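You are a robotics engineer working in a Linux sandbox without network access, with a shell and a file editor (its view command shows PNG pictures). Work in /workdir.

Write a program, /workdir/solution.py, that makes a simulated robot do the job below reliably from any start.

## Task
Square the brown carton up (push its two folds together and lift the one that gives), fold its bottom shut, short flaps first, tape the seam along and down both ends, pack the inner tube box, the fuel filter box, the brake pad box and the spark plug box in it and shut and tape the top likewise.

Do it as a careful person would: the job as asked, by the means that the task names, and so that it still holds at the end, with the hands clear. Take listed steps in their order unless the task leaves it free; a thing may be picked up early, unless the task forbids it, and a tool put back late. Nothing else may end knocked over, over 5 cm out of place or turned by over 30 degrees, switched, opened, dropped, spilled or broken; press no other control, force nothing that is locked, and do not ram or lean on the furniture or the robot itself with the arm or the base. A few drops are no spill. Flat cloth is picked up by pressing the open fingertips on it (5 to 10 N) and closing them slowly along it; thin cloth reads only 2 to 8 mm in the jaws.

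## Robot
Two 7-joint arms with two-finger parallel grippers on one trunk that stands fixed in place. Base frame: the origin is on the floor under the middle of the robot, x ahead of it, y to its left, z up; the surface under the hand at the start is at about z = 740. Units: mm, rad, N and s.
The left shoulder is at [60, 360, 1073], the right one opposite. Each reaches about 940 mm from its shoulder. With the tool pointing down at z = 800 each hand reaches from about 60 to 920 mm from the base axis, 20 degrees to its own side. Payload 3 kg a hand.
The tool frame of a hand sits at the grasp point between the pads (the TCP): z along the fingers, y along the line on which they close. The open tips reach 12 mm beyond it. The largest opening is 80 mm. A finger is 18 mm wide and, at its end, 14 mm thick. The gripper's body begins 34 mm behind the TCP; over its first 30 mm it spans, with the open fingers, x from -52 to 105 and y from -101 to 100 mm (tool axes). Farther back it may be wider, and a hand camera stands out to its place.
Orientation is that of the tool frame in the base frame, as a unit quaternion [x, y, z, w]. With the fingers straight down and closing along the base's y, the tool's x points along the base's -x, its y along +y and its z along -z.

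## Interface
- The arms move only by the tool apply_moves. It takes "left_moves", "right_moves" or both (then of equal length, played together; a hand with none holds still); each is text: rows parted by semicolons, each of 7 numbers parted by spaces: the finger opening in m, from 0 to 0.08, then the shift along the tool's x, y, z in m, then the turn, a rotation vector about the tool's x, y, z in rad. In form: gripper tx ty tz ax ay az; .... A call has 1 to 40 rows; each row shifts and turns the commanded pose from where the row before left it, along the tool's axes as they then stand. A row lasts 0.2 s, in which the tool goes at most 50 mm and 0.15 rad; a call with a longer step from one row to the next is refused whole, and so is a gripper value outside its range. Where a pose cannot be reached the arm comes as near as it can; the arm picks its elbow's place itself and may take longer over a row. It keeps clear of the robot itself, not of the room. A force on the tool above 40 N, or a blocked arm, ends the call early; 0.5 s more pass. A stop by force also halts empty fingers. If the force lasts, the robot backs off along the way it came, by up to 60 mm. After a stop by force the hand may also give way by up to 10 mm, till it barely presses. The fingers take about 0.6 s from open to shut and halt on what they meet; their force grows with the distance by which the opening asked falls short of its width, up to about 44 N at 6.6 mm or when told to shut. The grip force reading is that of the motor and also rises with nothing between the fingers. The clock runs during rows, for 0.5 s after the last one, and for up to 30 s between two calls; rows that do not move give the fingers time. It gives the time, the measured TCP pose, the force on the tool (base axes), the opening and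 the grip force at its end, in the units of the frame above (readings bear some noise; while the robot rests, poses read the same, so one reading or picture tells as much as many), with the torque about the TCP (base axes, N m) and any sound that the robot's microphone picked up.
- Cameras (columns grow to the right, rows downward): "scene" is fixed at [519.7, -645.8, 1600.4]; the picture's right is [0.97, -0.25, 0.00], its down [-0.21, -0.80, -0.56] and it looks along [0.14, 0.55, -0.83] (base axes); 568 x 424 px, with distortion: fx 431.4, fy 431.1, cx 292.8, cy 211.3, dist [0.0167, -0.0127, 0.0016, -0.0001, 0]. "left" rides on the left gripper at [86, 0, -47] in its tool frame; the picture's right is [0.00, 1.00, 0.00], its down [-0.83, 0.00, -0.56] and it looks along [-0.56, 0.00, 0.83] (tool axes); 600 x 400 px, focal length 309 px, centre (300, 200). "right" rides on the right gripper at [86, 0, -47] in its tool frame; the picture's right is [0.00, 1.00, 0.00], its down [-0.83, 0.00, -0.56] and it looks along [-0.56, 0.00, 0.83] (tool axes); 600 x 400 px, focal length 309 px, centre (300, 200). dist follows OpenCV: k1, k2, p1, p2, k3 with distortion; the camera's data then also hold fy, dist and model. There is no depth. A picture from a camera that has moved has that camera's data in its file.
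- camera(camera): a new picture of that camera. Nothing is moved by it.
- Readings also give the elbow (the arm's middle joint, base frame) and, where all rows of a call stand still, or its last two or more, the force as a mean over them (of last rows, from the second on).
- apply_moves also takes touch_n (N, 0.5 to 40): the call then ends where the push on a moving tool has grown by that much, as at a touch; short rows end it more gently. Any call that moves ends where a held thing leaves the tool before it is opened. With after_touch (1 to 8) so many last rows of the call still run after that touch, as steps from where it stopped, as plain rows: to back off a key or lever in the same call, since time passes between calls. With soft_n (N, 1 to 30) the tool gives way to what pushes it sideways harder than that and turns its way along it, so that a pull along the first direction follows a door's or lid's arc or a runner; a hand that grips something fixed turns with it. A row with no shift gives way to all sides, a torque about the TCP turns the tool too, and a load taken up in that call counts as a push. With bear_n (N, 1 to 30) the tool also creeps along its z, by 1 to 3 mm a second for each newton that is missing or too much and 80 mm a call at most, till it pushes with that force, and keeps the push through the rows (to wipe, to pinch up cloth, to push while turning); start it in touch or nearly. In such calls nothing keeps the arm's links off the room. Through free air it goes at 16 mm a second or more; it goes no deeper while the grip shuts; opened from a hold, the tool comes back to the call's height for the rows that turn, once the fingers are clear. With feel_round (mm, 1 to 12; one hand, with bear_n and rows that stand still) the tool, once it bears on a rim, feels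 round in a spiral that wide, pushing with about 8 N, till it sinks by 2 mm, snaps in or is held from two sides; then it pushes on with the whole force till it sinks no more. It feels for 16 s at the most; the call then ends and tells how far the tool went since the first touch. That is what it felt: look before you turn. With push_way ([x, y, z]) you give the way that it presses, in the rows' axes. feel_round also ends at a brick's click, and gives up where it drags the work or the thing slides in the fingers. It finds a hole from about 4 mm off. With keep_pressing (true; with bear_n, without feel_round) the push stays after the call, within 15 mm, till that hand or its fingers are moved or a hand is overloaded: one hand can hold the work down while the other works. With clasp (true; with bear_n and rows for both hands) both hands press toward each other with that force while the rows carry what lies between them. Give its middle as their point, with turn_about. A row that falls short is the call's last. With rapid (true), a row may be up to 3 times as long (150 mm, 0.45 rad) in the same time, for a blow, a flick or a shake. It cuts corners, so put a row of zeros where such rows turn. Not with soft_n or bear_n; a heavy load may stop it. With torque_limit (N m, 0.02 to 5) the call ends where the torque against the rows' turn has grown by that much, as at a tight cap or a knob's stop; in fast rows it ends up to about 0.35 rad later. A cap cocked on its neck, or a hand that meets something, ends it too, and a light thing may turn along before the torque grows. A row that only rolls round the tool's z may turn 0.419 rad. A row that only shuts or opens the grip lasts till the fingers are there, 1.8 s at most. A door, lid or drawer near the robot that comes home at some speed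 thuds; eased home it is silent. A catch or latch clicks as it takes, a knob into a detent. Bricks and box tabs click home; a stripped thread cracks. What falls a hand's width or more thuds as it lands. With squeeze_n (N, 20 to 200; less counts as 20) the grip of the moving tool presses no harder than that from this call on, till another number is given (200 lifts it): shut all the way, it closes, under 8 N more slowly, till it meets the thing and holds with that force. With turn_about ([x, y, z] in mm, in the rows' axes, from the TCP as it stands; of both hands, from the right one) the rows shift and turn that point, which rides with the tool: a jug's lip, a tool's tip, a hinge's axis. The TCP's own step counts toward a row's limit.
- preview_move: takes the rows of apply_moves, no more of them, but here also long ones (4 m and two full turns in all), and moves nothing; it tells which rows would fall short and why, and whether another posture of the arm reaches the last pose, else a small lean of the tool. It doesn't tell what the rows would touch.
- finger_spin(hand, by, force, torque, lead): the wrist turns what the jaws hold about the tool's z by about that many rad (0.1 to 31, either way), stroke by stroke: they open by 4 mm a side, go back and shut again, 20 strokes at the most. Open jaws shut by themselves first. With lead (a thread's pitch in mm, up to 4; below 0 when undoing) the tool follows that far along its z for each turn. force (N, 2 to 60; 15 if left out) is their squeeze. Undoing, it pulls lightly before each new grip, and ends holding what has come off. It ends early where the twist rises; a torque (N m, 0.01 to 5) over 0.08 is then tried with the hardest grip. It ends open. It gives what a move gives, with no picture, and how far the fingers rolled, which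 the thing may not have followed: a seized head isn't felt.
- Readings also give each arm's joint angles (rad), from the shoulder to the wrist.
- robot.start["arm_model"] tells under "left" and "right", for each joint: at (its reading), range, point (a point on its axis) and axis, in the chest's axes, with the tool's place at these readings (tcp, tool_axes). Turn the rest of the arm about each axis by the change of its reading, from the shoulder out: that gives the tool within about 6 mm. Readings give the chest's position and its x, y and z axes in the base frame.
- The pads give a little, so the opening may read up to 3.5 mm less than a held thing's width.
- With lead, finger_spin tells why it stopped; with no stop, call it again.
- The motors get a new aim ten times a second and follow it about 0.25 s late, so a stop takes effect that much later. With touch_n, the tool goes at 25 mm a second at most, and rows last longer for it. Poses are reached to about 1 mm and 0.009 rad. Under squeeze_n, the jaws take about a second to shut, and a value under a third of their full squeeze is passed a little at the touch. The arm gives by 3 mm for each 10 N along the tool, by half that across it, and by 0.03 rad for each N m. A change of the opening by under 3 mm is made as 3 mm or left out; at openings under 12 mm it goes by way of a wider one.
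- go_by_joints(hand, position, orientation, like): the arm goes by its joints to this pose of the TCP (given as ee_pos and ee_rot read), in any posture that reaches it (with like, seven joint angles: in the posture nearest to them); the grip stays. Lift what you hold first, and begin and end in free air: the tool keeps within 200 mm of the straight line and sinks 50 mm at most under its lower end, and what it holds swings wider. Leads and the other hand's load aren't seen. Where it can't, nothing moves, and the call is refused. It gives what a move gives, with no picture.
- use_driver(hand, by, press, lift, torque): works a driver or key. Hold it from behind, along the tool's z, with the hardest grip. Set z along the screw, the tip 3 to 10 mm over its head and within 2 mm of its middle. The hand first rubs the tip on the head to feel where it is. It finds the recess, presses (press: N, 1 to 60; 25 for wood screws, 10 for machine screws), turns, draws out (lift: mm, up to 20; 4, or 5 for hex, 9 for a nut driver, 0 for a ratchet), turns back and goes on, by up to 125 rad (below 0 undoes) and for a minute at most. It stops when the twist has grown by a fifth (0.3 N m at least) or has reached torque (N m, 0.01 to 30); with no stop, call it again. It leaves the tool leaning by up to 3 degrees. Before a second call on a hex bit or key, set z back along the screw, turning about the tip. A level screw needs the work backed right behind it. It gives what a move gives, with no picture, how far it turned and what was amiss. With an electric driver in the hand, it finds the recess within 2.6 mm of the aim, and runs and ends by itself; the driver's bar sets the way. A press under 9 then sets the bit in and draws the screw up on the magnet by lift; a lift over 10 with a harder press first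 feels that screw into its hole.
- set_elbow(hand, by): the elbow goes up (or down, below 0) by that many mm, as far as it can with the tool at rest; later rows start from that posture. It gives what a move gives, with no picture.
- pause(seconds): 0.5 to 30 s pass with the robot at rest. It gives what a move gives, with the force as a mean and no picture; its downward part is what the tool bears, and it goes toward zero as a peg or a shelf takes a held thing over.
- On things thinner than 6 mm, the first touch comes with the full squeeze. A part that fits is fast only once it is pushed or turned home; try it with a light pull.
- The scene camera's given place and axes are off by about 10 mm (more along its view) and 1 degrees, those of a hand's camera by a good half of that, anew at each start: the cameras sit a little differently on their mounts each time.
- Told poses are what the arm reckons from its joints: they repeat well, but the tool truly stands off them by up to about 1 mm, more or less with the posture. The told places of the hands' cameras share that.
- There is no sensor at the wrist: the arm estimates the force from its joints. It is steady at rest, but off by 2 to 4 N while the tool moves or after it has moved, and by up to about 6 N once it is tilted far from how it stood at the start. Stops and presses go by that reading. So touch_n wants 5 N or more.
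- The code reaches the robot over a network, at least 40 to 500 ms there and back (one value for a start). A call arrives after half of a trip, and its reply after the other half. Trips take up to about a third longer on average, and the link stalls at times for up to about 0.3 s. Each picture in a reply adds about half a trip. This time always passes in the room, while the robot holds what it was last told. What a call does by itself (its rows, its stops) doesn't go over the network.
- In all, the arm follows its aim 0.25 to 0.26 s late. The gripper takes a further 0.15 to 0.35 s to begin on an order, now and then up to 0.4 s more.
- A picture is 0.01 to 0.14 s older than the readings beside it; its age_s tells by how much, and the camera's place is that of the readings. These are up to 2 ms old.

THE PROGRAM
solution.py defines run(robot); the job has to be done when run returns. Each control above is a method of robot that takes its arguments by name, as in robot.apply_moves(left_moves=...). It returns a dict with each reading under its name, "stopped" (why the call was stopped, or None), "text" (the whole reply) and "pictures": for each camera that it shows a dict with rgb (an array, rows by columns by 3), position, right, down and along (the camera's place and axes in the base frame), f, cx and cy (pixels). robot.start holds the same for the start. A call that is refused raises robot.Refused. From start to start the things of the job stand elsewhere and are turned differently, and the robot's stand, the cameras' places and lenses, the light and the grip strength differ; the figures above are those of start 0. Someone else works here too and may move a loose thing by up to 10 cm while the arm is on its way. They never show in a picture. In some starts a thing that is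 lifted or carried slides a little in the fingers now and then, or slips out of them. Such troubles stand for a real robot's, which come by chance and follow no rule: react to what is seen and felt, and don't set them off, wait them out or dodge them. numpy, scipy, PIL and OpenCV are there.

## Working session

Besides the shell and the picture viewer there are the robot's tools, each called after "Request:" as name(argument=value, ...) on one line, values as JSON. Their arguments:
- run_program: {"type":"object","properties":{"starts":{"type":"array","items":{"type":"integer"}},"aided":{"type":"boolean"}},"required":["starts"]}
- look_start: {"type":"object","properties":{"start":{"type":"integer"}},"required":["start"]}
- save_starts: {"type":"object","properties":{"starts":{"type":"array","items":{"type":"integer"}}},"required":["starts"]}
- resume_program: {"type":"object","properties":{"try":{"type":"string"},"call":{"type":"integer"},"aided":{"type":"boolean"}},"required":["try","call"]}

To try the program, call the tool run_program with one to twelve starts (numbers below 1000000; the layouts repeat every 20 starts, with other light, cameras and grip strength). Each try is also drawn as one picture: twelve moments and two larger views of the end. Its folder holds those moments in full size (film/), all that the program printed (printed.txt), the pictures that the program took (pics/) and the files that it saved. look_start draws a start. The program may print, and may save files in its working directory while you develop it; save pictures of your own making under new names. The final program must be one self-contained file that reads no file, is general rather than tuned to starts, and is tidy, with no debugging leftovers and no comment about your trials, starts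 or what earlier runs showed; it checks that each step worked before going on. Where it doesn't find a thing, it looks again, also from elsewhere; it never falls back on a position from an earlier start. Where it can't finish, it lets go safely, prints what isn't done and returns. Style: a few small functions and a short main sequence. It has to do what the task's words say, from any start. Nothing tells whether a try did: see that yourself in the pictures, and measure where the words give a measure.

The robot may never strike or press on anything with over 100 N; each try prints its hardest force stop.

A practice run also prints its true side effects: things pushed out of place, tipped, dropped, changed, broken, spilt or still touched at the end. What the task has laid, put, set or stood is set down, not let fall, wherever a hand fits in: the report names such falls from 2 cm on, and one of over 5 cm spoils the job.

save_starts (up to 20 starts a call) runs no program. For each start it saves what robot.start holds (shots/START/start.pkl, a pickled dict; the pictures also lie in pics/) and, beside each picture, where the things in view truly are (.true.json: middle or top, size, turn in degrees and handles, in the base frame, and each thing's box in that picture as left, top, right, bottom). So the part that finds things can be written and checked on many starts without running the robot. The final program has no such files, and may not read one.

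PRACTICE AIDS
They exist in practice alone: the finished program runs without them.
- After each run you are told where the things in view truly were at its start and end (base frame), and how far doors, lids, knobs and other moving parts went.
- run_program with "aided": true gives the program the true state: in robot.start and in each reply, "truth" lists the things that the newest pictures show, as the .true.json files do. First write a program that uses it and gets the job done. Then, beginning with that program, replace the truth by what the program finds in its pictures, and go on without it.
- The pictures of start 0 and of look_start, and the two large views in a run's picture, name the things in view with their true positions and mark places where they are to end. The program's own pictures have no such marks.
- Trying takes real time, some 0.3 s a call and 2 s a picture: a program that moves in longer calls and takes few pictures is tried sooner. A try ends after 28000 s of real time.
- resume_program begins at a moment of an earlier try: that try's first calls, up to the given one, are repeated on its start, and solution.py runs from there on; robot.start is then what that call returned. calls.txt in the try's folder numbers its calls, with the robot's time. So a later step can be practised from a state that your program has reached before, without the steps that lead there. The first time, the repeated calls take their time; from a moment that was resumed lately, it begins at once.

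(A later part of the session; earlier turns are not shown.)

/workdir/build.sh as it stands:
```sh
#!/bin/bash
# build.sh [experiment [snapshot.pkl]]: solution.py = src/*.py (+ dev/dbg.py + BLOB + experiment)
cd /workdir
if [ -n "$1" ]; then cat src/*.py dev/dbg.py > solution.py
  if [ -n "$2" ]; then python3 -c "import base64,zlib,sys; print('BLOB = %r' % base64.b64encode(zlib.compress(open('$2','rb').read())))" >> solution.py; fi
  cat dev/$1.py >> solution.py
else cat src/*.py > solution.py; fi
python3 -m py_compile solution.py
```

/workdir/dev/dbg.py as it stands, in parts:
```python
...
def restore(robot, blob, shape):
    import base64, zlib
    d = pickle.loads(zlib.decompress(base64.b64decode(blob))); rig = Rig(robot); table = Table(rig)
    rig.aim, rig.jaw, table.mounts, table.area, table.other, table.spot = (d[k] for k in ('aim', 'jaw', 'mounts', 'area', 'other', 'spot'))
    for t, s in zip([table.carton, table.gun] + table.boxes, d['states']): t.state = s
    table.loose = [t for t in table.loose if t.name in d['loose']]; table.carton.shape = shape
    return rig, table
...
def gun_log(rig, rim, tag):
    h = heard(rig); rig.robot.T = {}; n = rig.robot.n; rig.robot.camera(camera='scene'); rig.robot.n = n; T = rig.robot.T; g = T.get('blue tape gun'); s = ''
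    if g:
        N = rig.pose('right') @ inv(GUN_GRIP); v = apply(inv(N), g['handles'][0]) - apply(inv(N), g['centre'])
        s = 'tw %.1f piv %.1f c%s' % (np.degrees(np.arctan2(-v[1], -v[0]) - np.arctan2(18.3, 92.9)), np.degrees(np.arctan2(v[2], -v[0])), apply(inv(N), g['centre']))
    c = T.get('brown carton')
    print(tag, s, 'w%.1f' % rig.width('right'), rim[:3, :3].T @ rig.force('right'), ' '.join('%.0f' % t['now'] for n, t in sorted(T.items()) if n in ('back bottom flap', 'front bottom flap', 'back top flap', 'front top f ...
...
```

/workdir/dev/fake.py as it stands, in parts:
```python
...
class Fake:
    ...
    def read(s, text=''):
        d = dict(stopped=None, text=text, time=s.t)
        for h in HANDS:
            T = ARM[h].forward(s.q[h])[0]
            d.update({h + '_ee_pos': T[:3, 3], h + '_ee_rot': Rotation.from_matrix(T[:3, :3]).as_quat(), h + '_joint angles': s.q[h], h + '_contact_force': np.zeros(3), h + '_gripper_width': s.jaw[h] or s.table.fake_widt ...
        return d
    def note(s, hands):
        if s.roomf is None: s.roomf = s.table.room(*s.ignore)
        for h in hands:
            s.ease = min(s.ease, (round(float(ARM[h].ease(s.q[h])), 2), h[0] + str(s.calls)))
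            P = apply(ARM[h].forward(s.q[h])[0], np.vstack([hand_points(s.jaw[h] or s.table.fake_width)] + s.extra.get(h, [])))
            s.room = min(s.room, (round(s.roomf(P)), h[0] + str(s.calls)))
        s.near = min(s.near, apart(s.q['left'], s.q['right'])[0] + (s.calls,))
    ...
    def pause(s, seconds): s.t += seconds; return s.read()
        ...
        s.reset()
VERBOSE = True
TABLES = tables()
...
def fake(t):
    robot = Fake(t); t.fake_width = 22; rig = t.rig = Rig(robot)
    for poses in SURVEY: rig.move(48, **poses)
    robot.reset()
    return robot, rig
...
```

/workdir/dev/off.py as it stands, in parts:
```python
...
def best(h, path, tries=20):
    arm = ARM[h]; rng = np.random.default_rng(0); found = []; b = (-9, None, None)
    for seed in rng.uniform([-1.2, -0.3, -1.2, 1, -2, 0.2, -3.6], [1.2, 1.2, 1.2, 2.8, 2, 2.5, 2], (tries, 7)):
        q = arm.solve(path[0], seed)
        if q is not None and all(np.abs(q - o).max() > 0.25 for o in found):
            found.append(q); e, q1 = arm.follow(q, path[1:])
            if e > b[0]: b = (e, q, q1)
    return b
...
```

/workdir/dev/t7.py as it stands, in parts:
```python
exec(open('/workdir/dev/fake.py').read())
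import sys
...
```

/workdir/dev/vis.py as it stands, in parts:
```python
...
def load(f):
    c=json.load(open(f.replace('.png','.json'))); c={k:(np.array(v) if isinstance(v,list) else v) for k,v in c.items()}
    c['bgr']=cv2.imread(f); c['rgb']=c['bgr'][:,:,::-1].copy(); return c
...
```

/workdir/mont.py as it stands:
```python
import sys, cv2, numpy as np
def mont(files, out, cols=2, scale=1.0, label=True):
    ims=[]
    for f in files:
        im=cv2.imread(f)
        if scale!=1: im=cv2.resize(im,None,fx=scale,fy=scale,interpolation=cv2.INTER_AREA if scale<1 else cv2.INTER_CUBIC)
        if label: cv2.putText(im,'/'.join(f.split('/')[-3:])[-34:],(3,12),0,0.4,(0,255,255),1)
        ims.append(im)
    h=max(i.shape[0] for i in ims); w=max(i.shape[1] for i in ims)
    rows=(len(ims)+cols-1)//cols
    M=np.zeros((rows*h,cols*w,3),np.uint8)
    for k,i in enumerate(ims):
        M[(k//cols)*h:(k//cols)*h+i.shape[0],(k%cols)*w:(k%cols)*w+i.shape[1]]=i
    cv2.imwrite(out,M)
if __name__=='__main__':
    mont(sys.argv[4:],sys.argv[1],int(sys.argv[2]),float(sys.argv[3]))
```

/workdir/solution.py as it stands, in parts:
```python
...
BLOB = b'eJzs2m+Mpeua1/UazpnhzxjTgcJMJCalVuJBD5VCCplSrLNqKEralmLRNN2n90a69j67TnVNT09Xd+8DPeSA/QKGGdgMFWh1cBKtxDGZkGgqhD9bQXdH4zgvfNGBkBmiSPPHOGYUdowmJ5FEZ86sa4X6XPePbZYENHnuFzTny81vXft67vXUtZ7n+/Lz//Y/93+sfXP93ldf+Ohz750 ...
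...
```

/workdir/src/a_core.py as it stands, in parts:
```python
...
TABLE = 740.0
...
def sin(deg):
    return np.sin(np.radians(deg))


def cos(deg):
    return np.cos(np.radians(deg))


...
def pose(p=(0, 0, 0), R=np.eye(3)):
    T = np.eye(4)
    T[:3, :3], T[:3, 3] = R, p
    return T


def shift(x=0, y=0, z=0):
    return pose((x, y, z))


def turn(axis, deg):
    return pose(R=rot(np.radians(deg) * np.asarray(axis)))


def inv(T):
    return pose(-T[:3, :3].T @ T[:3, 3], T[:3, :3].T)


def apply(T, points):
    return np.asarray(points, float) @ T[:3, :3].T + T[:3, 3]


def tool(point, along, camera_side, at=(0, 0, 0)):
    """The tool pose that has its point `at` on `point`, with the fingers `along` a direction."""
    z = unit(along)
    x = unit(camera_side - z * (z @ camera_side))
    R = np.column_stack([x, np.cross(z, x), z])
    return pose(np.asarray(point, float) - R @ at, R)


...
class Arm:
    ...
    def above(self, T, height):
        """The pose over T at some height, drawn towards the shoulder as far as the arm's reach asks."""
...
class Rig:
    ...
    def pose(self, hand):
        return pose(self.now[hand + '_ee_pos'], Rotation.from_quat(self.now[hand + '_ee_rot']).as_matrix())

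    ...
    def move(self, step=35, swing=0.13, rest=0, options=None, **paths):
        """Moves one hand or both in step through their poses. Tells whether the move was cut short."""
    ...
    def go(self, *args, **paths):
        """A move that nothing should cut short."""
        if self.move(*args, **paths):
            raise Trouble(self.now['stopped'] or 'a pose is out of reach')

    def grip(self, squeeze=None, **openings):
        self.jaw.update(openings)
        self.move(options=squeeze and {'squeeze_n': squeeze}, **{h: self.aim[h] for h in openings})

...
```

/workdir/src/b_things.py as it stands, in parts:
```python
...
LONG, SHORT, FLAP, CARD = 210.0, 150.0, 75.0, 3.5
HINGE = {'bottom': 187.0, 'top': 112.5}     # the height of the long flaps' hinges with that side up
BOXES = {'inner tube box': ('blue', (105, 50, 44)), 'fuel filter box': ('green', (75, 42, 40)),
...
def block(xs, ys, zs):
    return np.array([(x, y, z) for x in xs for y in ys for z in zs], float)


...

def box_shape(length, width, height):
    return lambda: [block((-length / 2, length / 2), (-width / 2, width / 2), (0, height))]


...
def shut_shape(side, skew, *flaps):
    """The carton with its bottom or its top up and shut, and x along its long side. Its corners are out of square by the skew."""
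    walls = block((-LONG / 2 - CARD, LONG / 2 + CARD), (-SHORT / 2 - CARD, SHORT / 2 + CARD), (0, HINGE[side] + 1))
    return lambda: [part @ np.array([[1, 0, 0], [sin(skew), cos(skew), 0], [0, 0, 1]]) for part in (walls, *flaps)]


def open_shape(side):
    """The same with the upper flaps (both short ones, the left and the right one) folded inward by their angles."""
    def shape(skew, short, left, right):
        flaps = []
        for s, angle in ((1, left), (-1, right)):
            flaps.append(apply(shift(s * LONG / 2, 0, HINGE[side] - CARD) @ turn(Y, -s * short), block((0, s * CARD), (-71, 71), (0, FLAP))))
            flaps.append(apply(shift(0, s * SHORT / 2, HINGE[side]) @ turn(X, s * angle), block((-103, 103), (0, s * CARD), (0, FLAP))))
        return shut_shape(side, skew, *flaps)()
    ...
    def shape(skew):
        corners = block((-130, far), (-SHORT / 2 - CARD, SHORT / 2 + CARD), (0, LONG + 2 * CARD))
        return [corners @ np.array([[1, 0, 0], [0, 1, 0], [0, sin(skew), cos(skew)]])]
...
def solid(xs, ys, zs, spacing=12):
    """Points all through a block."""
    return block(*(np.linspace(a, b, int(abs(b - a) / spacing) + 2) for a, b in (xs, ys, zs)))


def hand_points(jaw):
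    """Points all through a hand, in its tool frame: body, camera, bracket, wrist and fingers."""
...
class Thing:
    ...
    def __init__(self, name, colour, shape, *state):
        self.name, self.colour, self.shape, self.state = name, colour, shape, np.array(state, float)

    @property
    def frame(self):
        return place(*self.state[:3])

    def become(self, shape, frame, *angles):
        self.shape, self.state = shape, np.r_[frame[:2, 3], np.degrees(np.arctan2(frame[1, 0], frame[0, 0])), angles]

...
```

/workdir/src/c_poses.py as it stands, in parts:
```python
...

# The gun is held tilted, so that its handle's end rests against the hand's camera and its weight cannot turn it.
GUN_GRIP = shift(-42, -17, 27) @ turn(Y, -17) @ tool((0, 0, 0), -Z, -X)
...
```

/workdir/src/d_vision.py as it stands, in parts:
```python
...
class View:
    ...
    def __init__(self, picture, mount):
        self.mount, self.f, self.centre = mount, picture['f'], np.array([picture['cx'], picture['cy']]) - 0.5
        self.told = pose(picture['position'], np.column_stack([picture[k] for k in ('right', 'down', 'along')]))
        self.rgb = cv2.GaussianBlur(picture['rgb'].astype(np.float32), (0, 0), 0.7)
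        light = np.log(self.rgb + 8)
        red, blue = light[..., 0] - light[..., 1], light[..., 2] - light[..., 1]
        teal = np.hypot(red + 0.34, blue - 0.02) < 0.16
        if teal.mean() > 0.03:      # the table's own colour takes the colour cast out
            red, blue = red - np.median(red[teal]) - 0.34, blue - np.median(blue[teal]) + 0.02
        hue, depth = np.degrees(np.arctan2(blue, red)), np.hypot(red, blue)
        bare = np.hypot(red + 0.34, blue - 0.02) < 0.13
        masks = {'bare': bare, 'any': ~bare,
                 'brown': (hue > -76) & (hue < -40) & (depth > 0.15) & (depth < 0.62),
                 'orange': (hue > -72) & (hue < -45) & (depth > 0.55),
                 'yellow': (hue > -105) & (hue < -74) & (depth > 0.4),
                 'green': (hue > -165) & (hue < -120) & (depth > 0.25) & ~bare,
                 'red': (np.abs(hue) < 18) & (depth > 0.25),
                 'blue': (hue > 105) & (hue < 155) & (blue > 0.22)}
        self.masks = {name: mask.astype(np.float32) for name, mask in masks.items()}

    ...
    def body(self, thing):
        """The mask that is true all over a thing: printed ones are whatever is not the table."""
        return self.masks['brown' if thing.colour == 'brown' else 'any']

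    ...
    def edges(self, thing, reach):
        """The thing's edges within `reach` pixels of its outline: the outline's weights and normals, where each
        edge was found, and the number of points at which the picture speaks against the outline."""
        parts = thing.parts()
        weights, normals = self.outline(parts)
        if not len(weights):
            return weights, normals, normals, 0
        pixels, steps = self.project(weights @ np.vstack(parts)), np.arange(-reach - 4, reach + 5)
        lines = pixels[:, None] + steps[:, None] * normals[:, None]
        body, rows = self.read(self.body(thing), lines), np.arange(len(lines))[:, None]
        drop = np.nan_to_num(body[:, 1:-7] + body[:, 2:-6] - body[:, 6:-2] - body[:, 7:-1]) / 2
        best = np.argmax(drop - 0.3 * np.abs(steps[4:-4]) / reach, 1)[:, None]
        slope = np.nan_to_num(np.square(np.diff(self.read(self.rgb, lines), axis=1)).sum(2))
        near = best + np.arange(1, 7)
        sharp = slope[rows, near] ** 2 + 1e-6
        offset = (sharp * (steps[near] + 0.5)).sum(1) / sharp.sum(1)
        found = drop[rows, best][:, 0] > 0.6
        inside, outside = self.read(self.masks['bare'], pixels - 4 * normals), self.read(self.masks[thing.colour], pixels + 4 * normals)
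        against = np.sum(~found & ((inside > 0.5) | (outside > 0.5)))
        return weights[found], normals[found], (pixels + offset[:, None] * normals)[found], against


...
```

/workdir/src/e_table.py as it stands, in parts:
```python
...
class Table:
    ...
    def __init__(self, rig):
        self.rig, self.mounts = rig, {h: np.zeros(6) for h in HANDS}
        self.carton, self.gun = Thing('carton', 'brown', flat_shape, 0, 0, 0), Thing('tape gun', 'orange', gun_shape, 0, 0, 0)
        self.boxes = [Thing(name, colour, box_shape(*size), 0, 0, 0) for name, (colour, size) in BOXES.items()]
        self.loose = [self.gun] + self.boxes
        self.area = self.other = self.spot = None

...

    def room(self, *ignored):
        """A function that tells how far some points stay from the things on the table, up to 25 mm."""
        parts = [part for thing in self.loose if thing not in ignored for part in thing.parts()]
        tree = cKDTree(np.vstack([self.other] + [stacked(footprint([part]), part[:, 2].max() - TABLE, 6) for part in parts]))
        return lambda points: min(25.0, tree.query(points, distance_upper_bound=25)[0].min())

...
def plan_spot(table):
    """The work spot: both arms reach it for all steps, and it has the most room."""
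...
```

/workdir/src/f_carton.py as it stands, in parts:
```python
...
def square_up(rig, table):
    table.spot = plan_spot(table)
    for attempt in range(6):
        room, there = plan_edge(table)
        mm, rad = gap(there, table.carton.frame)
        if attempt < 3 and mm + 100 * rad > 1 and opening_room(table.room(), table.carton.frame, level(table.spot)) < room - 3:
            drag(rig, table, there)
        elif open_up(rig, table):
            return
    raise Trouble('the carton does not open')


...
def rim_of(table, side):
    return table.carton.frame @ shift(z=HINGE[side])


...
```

Request:
resume_program(try="074_start12", call=105, aided=true)

```text
start 12: the program ran to its end; ended at 236 s after 27 calls; force stops 0; side effects: none; picture: runs/075_start12/film.png
truly, at the start (base frame, mm): brown carton middle [626.0, -163.0, 742.0], turned -88.0 degrees; inner tube box middle [749.0, 35.0, 762.0], turned 157.0 degrees; brown carton inside top [577.0, -165.0, 818.0], turned -88.0 degrees; fuel filter box middle [789.0, 131.0, 760.0], turned 7.0 degrees; brake pad box middle [557.0, 145.0, 751.0], turned -106.0 degrees; spark plug box middle [561.0, 24.0, 753.0], turned 146.0 degrees; brown carton back bottom flap middle [537.0, -316.0, 751.0], turned to 0.0 degrees (shut 90.0, open 0.0); brown carton right bottom flap middle [542.0, -346.0, 744.0], turned to -0.0 degrees (shut 90.0, open 0.0); brown carton back wall middle [631.0, -313.0, 751.0], turned to 178.0 degrees (shut 90.0, open 0.0); brown carton right wall middle [632.0, -344.0, 744.0], turned to 2.0 degrees (shut 90.0, open 0.0); brown carton front bottom flap middle [532.0, -167.0, 742.0], turned to 0.0 degrees (shut 90.0, open 0.0); brown carton back top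 flap middle [725.0, -310.0, 751.0], turned to 0.0 degrees (shut 90.0, open 0.0); brown carton right top flap middle [722.0, -340.0, 744.0], turned to -0.0 degrees (shut 90.0, open 0.0); brown carton left bottom flap middle [535.0, -136.0, 748.0], turned to 0.0 degrees (shut 90.0, open 0.0); brown carton left wall middle [625.0, -133.0, 748.0], turned to 2.0 degrees (shut 90.0, open 0.0); blue tape gun middle [673.0, -565.0, 769.0], turned 20.0 degrees
truly, at the end (base frame, mm): brown carton middle [520.0, -123.0, 871.0], turned -147.0 degrees; inner tube box middle [749.0, 35.0, 762.0], turned 157.0 degrees; brown carton inside top [562.0, -188.0, 921.0], turned -147.0 degrees; fuel filter box middle [789.0, 131.0, 760.0], turned 7.0 degrees; brake pad box middle [557.0, 145.0, 751.0], turned -106.0 degrees; spark plug box middle [561.0, 24.0, 753.0], turned 146.0 degrees; brown carton front bottom flap middle [541.0, -156.0, 927.0], turned to 90.3 degrees (shut 90.0, open 0.0); blue tape gun middle [603.0, -685.0, 767.0], turned 131.0 degrees; brown carton left bottom flap middle [616.0, -152.0, 923.0], turned to 90.0 degrees (shut 90.0, open 0.0); brown carton right bottom flap middle [502.0, -228.0, 923.0], turned to 90.0 degrees (shut 90.0, open 0.0); brown carton back bottom flap middle [577.0, -224.0, 927.0], turned to 90.1 degrees (shut 90.0, open 0.0); brown carton left wall middle [649.0, -133.0, 871.0], turned to 87.4 degrees (shut 90.0, open 0.0); brown carton front top flap middle [521.0, -124.0, 778.0], turned to 1.8 degrees (shut 90.0, open 0.0); brown carton back wall middle [597.0, -256.0, 871.0], turned to 92.6 degrees (shut 90.0, open 0.0); brown carton left top flap middle [649.0, -133.0, 782.0], turned to 0.0 degrees (shut 90.0, open 0.0); brown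 carton back top flap middle [597.0, -256.0, 778.0], turned to 1.2 degrees (shut 90.0, open 0.0)
truly, parts that move: brown carton back bottom flap turns from 90 (shut) to 0 (open) degrees: 0 at the start, -54.4 to 90.1 on the way, 90.1 at the end; brown carton right bottom flap turns from 90 (shut) to 0 (open) degrees: -0 at the start, -0 to 90 on the way, 90 at the end; brown carton back wall turns from 90 (shut) to 0 (open) degrees: 178 at the start, 53.7 to 178 on the way, 92.6 at the end; brown carton right wall turns from 90 (shut) to 0 (open) degrees: 2 at the start, 2 to 126.3 on the way, 87.4 at the end; brown carton front bottom flap turns from 90 (shut) to 0 (open) degrees: 0 at the start, -55.9 to 90.3 on the way, 90.3 at the end; brown carton back top flap turns from 90 (shut) to 0 (open) degrees: 0 at the start, -0.5 to 2.7 on the way, 1.2 at the end; brown carton right top flap turns from 90 (shut) to 0 (open) degrees: -0 at the start, -0 to -0 on the way, 0 at the end; brown carton left bottom flap turns from 90 (shut) to 0 (open) degrees: 0 at the start, 0 to 90 on the way, 90 at the end
1 t=214.1 [ 511.8 -270.2 1174.1] tw -1.4 piv -0.5 c[-0.5 -0.8 29.5] w22.0 [ 1.3  0.4 -3.2] 90 90 2 [ 0.4 76.1]  
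2 t=215.6 [ 530.6 -316.8 1154.9] tw -1.1 piv -0.5 c[ 0.1 -0.3 29.2] w22.0 [ 0.7  1.1 -2.1] 90 90 2 [ 0.4 76.1]  
3 t=217.2 [ 549.5 -363.  1136.4] tw -0.9 piv -0.9 c[ 0.3 -0.4 29.8] w22.0 [ 0.8  1.3 -2. ] 90 90 2 [ 0.4 76.1]  
4 t=218.8 [ 568.4 -409.4 1117.3] tw -0.9 piv -0.2 c[-0.9 -0.8 29.2] w22.0 [ 0.6  0.2 -2.4] 90 90 2 [ 0.4 76.1]  
5 t=220.3 [ 586.7 -455.6 1098.2] tw -1.1 piv -0.4 c[-1.2 -1.1 29.3] w22.0 [-0.2  1.4 -2.9] 90 90 2 [ 0.4 76.1]  
6 t=222.0 [ 605.6 -503.1 1078.5] tw -0.5 piv -0.1 c[-0.   0.3 28.4] w22.0 [ 0.1  0.6 -3. ] 90 90 2 [ 0.4 76.1]  
7 t=223.5 [ 624.2 -549.2 1059.7] tw -1.2 piv -0.4 c[-1.  -0.2 29.1] w22.0 [ 0.3  1.5 -3.4] 90 90 2 [ 0.4 76.1]  
8 t=225.1 [ 642.3 -595.1 1041.1] tw -1.0 piv 0.4 c[-0.8 -0.4 28.1] w22.0 [ 0.4  0.5 -4. ] 90 1 90 2 [ 0.4 76.1]  
   #9 t=226 heard: thud / stopped in row 5 (right hand): the held thing left the tool; the commanded pose is now the measured one
z150 tw 76.5 piv -66.8 c[-104.8  -82.7 -169.3] w0.0 [-0.1  1.   1.3] 90 1 90 2 [ 0.4 76.1]  thud 
z90 tw 88.5 piv -158.6 c[-112.9  -85.2  -62.9] w0.0 [-0.   0.1  0.9] 90 90 2 [ 0.4 76.1]  
z30 tw 87.9 piv -157.4 c[-112.1  -85.1   -4. ] w0.0 [ 0.4 -0.1  0.3] 90 90 2 [ 0.4 76.1]  
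down tw 88.1 piv 177.8 c[-109.5  -83.5   19.3] w0.0 [-1.5  2.7 14.4] 90 90 2 [ 0.4 76.1]  
end t=235 | bbf=90 fbf=90 ftf=2 lbf=90 lw=87 rbf=90 | [ 520 -123  871] y-147 t90 FL [ 0.4 -1.  -0.7] FR [-0.3 -0.5  0. ]
```

```bash
cd /workdir; ls runs/075_start12/film runs/075_start12/pics/*scene.png | tail -32 | tr '\n' ' '; R=runs/075_start12; python3 mont.py v/a.png 2 0.9 $R/film/0[6-9]*; python3 - <<'E'
import json,glob
for f in glob.glob('/workdir/shots/12/pics/*true.json'):
    for t in json.load(open(f)):
        if 'leaflet' in t['name'] or 'gun' in t['name']: print(t)
E
```

```text
runs/075_start12/pics/134_scene.png runs/075_start12/pics/136_scene.png runs/075_start12/pics/138_scene.png runs/075_start12/pics/140_scene.png runs/075_start12/pics/142_scene.png runs/075_start12/pics/144_scene.png runs/075_start12/pics/146_scene.png runs/075_start12/pics/148_scene.png runs/075_start12/pics/150_scene.png runs/075_start12/pics/152_scene.png runs/075_start12/pics/154_scene.png runs/075_start12/pics/156_scene.png  runs/075_start12/film: 00_0s.png 01_35s.png 02_55s.png 03_84s.png 04_103s.png 05_132s.png 06_160s.png 07_201s.png 08_216s.png 09_222s.png 10_227s.png 11_236s.png Traceback (most recent call last):
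  File "<stdin>", line 4, in <module>
TypeError: string indices must be integers, not 'str'
```

View /workdir/v/a.png

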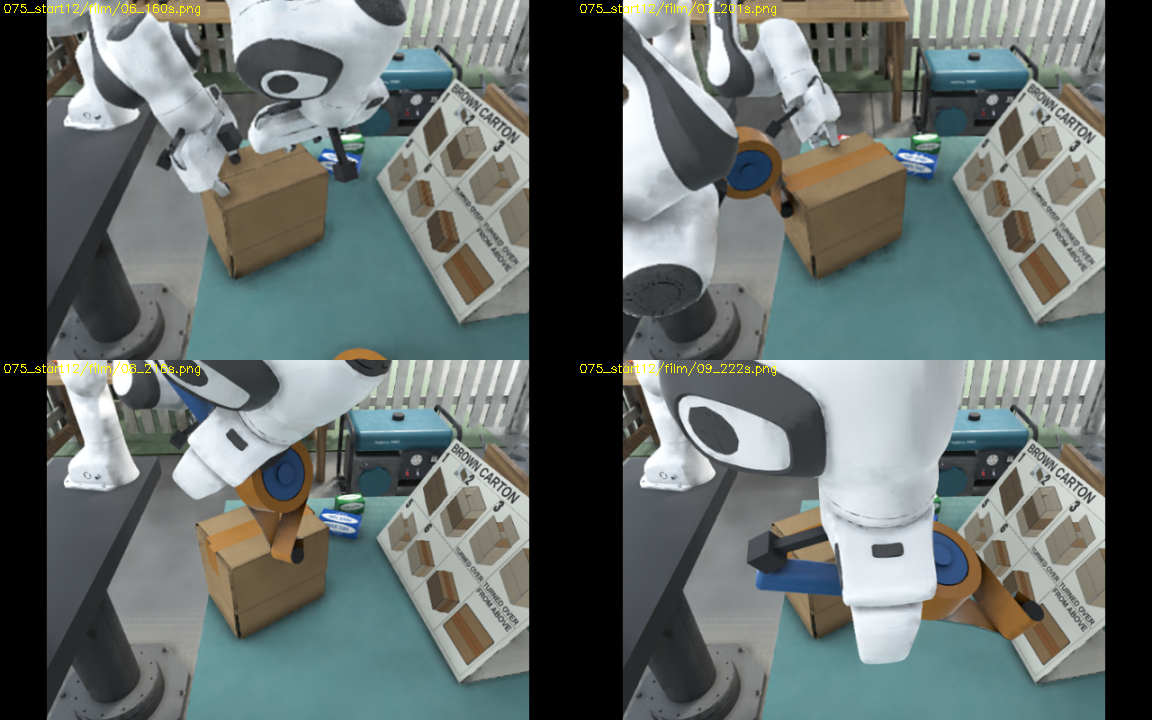

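```bash
cd /workdir; grep "22[345]\." runs/075_start12/calls.txt | tr '\n' ';'; cat > dev/e19.py <<'E'
def run(robot):
    rig, table = restore(robot, BLOB, shut_shape('bottom', 3))
    rim = rim_of(table, 'bottom'); grip = table.gun.frame @ GUN_GRIP; rig.aim['right'] = A = rig.pose('right'); print(grip[:3, 3], A[:3, 3])
    rig.now = robot.pause(seconds=10); gun_log(rig, rim, 'waited')
    for k in range(1, 16):
        cut = rig.move(5, right=shift(z=-15 * k) @ A); gun_log(rig, rim, '%d t=%.1f %s g%.0f' % (k, rig.now['time'], rig.pose('right')[2, 3], rig.now['right_grasp_force']))
        if cut: break
E
./build.sh e19 runs/074_start12/snap_97.pkl
```

```text
118 223.5 s apply_moves;119 223.6 s camera;120 225.1 s apply_moves;121 225.1 s camera;
```

Request:
resume_program(try="075_start12", call=121, aided=true)

```text
start 12: the program ran to its end; ended at 247 s after 16 calls; force stops 0; side effects: none; picture: runs/076_start12/film.png
truly, at the start (base frame, mm): brown carton middle [626.0, -163.0, 742.0], turned -88.0 degrees; inner tube box middle [749.0, 35.0, 762.0], turned 157.0 degrees; brown carton inside top [577.0, -165.0, 818.0], turned -88.0 degrees; fuel filter box middle [789.0, 131.0, 760.0], turned 7.0 degrees; brake pad box middle [557.0, 145.0, 751.0], turned -106.0 degrees; spark plug box middle [561.0, 24.0, 753.0], turned 146.0 degrees; brown carton back bottom flap middle [537.0, -316.0, 751.0], turned to 0.0 degrees (shut 90.0, open 0.0); brown carton right bottom flap middle [542.0, -346.0, 744.0], turned to -0.0 degrees (shut 90.0, open 0.0); brown carton back wall middle [631.0, -313.0, 751.0], turned to 178.0 degrees (shut 90.0, open 0.0); brown carton right wall middle [632.0, -344.0, 744.0], turned to 2.0 degrees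 (shut 90.0, open 0.0); brown carton front bottom flap middle [532.0, -167.0, 742.0], turned to 0.0 degrees (shut 90.0, open 0.0); brown carton back top flap middle [725.0, -310.0, 751.0], turned to 0.0 degrees (shut 90.0, open 0.0); brown carton right top flap middle [722.0, -340.0, 744.0], turned to -0.0 degrees (shut 90.0, open 0.0); brown carton left bottom flap middle [535.0, -136.0, 748.0], turned to 0.0 degrees (shut 90.0, open 0.0); brown carton left wall middle [625.0, -133.0, 748.0], turned to 2.0 degrees (shut 90.0, open 0.0); blue tape gun middle [673.0, -565.0, 769.0], turned 20.0 degrees
truly, at the end (base frame, mm): brown carton middle [520.0, -123.0, 871.0], turned -147.0 degrees; inner tube box middle [749.0, 35.0, 762.0], turned 157.0 degrees; brown carton inside top [562.0, -188.0, 921.0], turned -147.0 degrees; fuel filter box middle [789.0, 131.0, 760.0], turned 7.0 degrees; brake pad box middle [557.0, 145.0, 751.0], turned -106.0 degrees; spark plug box middle [561.0, 24.0, 753.0], turned 146.0 degrees; brown carton front bottom flap middle [541.0, -156.0, 927.0], turned to 90.3 degrees (shut 90.0, open 0.0); brown carton left bottom flap middle [616.0, -152.0, 923.0], turned to 90.0 degrees (shut 90.0, open 0.0); blue tape gun middle [673.0, -696.0, 768.0], turned 109.0 degrees; brown carton back bottom flap middle [577.0, -224.0, 927.0], turned to 90.1 degrees (shut 90.0, open 0.0); brown carton left wall middle [649.0, -133.0, 871.0], turned to 87.4 degrees (shut 90.0, open 0.0); brown carton front top flap middle [521.0, -124.0, 778.0], turned to 1.8 degrees (shut 90.0, open 0.0); brown carton back wall middle [597.0, -256.0, 871.0], turned to 92.6 degrees (shut 90.0, open 0.0); brown carton back top flap middle [597.0, -256.0, 778.0], turned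 to 1.2 degrees (shut 90.0, open 0.0)
truly, parts that move: brown carton back bottom flap turns from 90 (shut) to 0 (open) degrees: 0 at the start, 0 to 90.1 on the way, 90.1 at the end; brown carton right bottom flap turns from 90 (shut) to 0 (open) degrees: -0 at the start, -0 to 90 on the way, 90 at the end; brown carton back wall turns from 90 (shut) to 0 (open) degrees: 178 at the start, 92.6 to 178 on the way, 92.6 at the end; brown carton right wall turns from 90 (shut) to 0 (open) degrees: 2 at the start, 2 to 87.4 on the way, 87.4 at the end; brown carton front bottom flap turns from 90 (shut) to 0 (open) degrees: 0 at the start, 0 to 90.3 on the way, 90.3 at the end; brown carton back top flap turns from 90 (shut) to 0 (open) degrees: 0 at the start, 0 to 1.2 on the way, 1.2 at the end; brown carton right top flap turns from 90 (shut) to 0 (open) degrees: -0 at the start, -0 to -0 on the way, 0 at the end; brown carton left bottom flap turns from 90 (shut) to 0 (open) degrees: 0 at the start, 0 to 90 on the way, 90 at the end
[ 642. -595.  767.] [ 642.4 -594.8 1040.9]
waited tw -0.7 piv 0.3 c[-1.4  0.1 28.3] w22.0 [ 0.7  0.3 -4. ] 90 1 90 2 [ 0.4 76.1]  
1 t=237.3 1025.8 g43 tw -0.7 piv 0.2 c[-1.1  0.1 28.5] w22.0 [-0.3  0.2 -3.2] 90 90 2 [ 0.4 76.1]  
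2 t=238.9 1011.0 g43 tw -0.5 piv 0.3 c[-0.7  0.4 28.3] w22.0 [ 1.3 -0.5 -3.9] 90 90 2 [ 0.4 76.1]  
3 t=240.4 995.7 g44 tw -1.0 piv 0.4 c[-0.4 -0.3 28.5] w22.0 [-0.4 -0.9 -1.9] 90 90 2 [ 0.4 76.1]  
4 t=242.0 980.9 g43 tw -0.7 piv 0.2 c[-1.1  0.4 28.4] w22.0 [ 0.7  1.3 -3. ] 90 90 2 [ 0.4 76.1]  
5 t=243.5 965.4 g43 tw -0.7 piv -0.4 c[-1.6  0.1 28.9] w22.0 [-0.9 -0.1 -3.5] 90 1 90 2 [ 0.4 76.1]  
6 t=245.1 950.8 g42 tw -0.7 piv 0.2 c[-1.1 -0.2 28.5] w22.0 [ 0.  -0.1 -3.1] 90 1 90 2 [ 0.4 76.1]  
   #7 t=247 heard: thud / stopped in row 4 (right hand): the held thing left the tool; the commanded pose is now the measured one
7 t=246.7 935.6 g33 tw 64.7 piv -7.5 c[ -44.7 -119.5 -138.8] w0.0 [ 0.3 -1.8  0.9] 90 1 90 2 [ 0.4 76.1]  thud
```

```bash
cd /workdir
python3 - <<'E'
p='src/b_things.py'; s=open(p).read()
s=s.replace('''def box_shape(length, width, height):
    return lambda: [block((-length / 2, length / 2), (-width / 2, width / 2), (0, height))]
''','''def box_shape(length, width, height, base=0):
    return lambda: [block((-length / 2, length / 2), (-width / 2, width / 2), (base, base + height))]
''')
s=s.replace('''        self.name, self.colour, self.shape, self.state = name, colour, shape, np.array(state, float)

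''','''        self.name, self.colour, self.shape, self.state = name, colour, shape, np.array(state, float)
        self.ground = 'bare'        # the colour that it is seen against

    @property
    def size(self):
        return np.ptp(self.shape()[0], axis=0)

''')
s=s.replace('''HINGE = {''','''FLOOR = 2 * CARD
HINGE = {''')
open(p,'w').write(s)
p='src/d_vision.py'; s=open(p).read()
s=s.replace("masks = {'bare': bare, 'any': ~bare,\n","masks = {'bare': bare,\n")
s=s.replace('''printed ones are whatever is not the table."""
        return self.masks['brown' if thing.colour == 'brown' else 'any']''','''printed ones are whatever is not their ground."""
        return self.masks['brown'] if thing.colour == 'brown' else 1 - self.masks[thing.ground]''')
s=s.replace("self.read(self.masks['bare'], pixels - 4 * normals)","self.read(self.masks[thing.ground], pixels - 4 * normals)")
open(p,'w').write(s)
p='src/c_poses.py'; s=open(p).read()
s=s.replace('''# The gun is held tilted''','''# Ways to hold a box by one end: the hand's tilt, and how far in from the end and down from the top it grips.
BOX_GRIPS = ((0, 25, 2), (24, 14, 7), (35, 6, 3))


def box_grip(box, tilt, inward, down):
    length, _, height = box.size
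    return tool((inward - length / 2, 0, height - down), X * sin(tilt) - Z * cos(tilt), X)


def put_pose(frame, x, y):
    """The hand as deep in the carton as its body, which lies across the long walls, lets it go."""
    return frame @ tool((x, y, 81), -Z, -np.sign(x) * X)


def peer_pose(frame, x):
    """A pose from which the hand's camera sees all of the carton's floor."""
    return frame @ tool((28 * np.sign(x), 0, 262), -np.sign(x) * X * sin(15) - Z * cos(15), -np.sign(x) * X)


# The gun is held tilted''')
open(p,'w').write(s)
p='src/e_table.py'; s=open(p).read()
s=s.replace('''        self.loose = [self.gun] + self.boxes
''','''        self.loose, self.packed = [self.gun] + self.boxes, []
''')
s=s.replace('''    def room(self, *ignored):
        """A function that tells how far some points stay from the things on the table, up to 25 mm."""
        parts = [part for thing in self.loose if thing not in ignored for part in thing.parts()]''','''    def room(self, ignored):
        """A function that tells how far some points stay from all but one of the things on the table, up to 25 mm."""
        parts = [part for thing in [self.carton] + self.loose if thing is not ignored for part in thing.parts()]''')
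s=s.replace("table.room()","table.room(table.carton)")
open(p,'w').write(s)
p='src/f_carton.py'; s=open(p).read()
s=s.replace("table.room()","table.room(table.carton)")
open(p,'w').write(s)
p='dev/fake.py'; s=open(p).read()
s=s.replace("s.table.room(*s.ignore)","room_without(s.table, s.ignore)")
s=s.replace("VERBOSE = True","""def room_without(t, ignore):
    keep = t.loose; t.loose = [x for x in keep if x not in ignore]; f = t.room(t.carton); t.loose = keep; return f
VERBOSE = True""")
open(p,'w').write(s)
E
cat > src/h_pack.py <<'E'


# ---------------------------------------------------------------- packing

LANES = {'inner tube box': -22, 'fuel filter box': 26, 'brake pad box': -22, 'spark plug box': 26}


def heights(boxes, points):
    """How high the packed boxes or the floor reach under some points."""
    tops = np.full(len(points), TABLE + FLOOR)
    for box in boxes:
        over = (np.abs(apply(inv(box.frame), points)[:, :2]) < box.size[:2] / 2 + 1).all(1)
        tops[over] = np.maximum(tops[over], box.parts()[0][:, 2].max())
    return tops


def plan_puts(table, box):
    """The ways to set a box into the carton, best first: a cost, the grip and the hand's pose. A good one lets the
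    box settle by little, where it lies steady and well under the flaps."""
    length, width, height = box.size
    underside, options = solid((-length / 2, length / 2), (-width / 2, width / 2), (0, 0), 8), []
    fingers = solid((-9, 9), (-width / 2 - 20, width / 2 + 20), (12, 12))
    for grip in (box_grip(box, *way) for way in BOX_GRIPS):
        for x, y in block((-47, -37, -27, -17, -7, 7, 17, 27, 37, 47), np.clip(range(-30, 31, 4), width / 2 - 48, 48 - width / 2), [0])[:, :2]:
            put = put_pose(table.carton.frame, x, y)
            points = apply(put @ inv(grip), underside)
            tops = heights(table.packed, np.vstack([points, apply(put, fingers)]))
            lift = max(0, (tops - np.r_[points[:, 2], apply(put, fingers)[:, 2]]).max() + 1)
            bearing = underside[tops[:len(points)] > tops[:len(points)].max() - 6]
            steady = min(-bearing[:, :2].min(0).max(), bearing[:, :2].max(0).min())
            rest = tops[:len(points)].max()
            fall = apply(put @ inv(grip), (0, 0, height / 2))[2] + lift - rest - height / 2
            cost = fall + 2 * max(0, 14 - steady) + 5 * max(0, rest + height - TABLE - 90) + abs(y - LANES[box.name]) / 4 + abs(abs(x) - 25) / 10
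            options.append((cost, len(options), grip, shift(z=lift) @ put, rest - TABLE))
    return [option[:1] + option[2:] for option in sorted(options)]
E
cat > dev/t11.py <<'E'
exec(open('/workdir/dev/fake.py').read())
T = TABLES
for n, t in sorted(T.items()):
    robot, rig = fake(t); t.spot = plan_spot(t); t.carton.become(open_shape('top'), t.spot @ shift(3, 0), 2, 0, -55, -55); out = []
    for box, ways in zip(t.boxes, ((1, 0), (2, 1, 0), (0,), (0,))):
        room = t.room(box); res = []
        for w in ways:
            best_ = (-99, 0, 0)
            for end in (0, 180):
                take = box.frame @ turn(Z, end) @ box_grip(box, *BOX_GRIPS[w]); r = room(apply(take, hand_points(box.size[1] + 18)))
                e = best('left', [ARM['left'].above(take, 280), take], 8)[0]
                best_ = max(best_, (min(r / 25, e), r, e))
            res.append('%d/%.1f' % best_[1:] + ('!' if best_[1] < 4 or best_[2] < 0.05 else ''))
        out.append(' '.join(res)); t.loose.remove(box)
    print(n, t.spot[:2, 3].astype(int), ' | '.join(out))
E
time python3 dev/t11.py
```

```text
0 [ 550 -201] 18/0.3 25/0.1 | 25/0.7 25/0.7 25/0.5 | 25/0.9 | 0/0.8!
1 [ 550 -201] 20/0.9 20/0.9 | 25/0.8 25/0.8 25/0.7 | 25/0.8 | 25/0.7
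2 [ 510 -221] 25/0.8 25/1.0 | 18/0.7 14/0.5 14/0.3 | 25/0.6 | 25/0.6
3 [ 520 -251] 19/0.5 25/-9.0! | 1/0.6! 1/0.9! 0/0.9! | 1/0.5! | 25/0.5
4 [ 550 -201] 24/0.7 25/0.9 | 25/0.4 25/0.4 25/0.7 | 22/0.7 | 1/0.9!
5 [ 540 -169] 14/0.9 23/0.9 | 24/0.9 25/0.7 25/0.5 | 25/0.5 | 25/0.9
6 [ 590 -163] 19/0.6 25/-9.0! | 25/0.4 25/0.5 19/0.8 | 0/0.9! | 25/0.8
7 [ 570 -183] 25/0.4 25/0.6 | 25/0.6 25/0.7 22/1.0 | 25/1.0 | 25/0.4
8 [ 550 -201] 25/0.3 25/0.1 | 18/0.6 25/0.8 25/1.0 | 25/0.7 | 25/0.7
9 [ 550 -201] 15/0.4 1/0.8! | 22/0.8 25/0.8 25/0.7 | 25/1.0 | 0/0.8!
10 [ 540 -209] 0/0.8! 20/0.7 | 13/0.8 18/0.8 18/0.7 | 13/0.9 | 25/0.9
11 [ 490 -248] 16/0.5 2/0.5! | 25/0.4 25/0.4 25/0.2 | 12/0.5 | 0/0.5!
12 [ 550 -201] 16/0.8 16/0.7 | 25/0.8 25/0.8 25/0.5 | 25/0.8 | 7/0.8
13 [ 600 -153] 12/0.6 16/0.4 | 3/0.1! 25/0.5 24/0.8 | 25/0.7 | 25/0.7
14 [ 580 -187] 0/0.7! 1/0.5! | 2/0.7! 0/0.8! 0/1.0! | 25/0.7 | 0/0.6!
15 [ 490 -223] 21/0.8 22/0.8 | 18/0.4 22/0.5 3/0.7! | 10/0.7 | 25/0.3
16 [ 530 -230] 25/0.5 25/0.5 | 25/0.7 25/0.7 25/0.4 | 25/0.8 | 0/0.7!
17 [ 550 -201] 1/0.7! 25/0.5 | 25/0.4 14/0.5 21/0.7 | 25/0.3 | 11/0.9
18 [ 500 -241] 1/0.8! 17/0.7 | 25/0.7 25/0.9 25/1.0 | 23/0.8 | 0/0.8!
19 [ 550 -201] 13/0.9 25/0.7 | 25/0.7 25/0.8 25/0.7 | 25/0.5 | 25/0.5
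real	0m31.391s
user	0m29.685s
sys	0m0.387s
```

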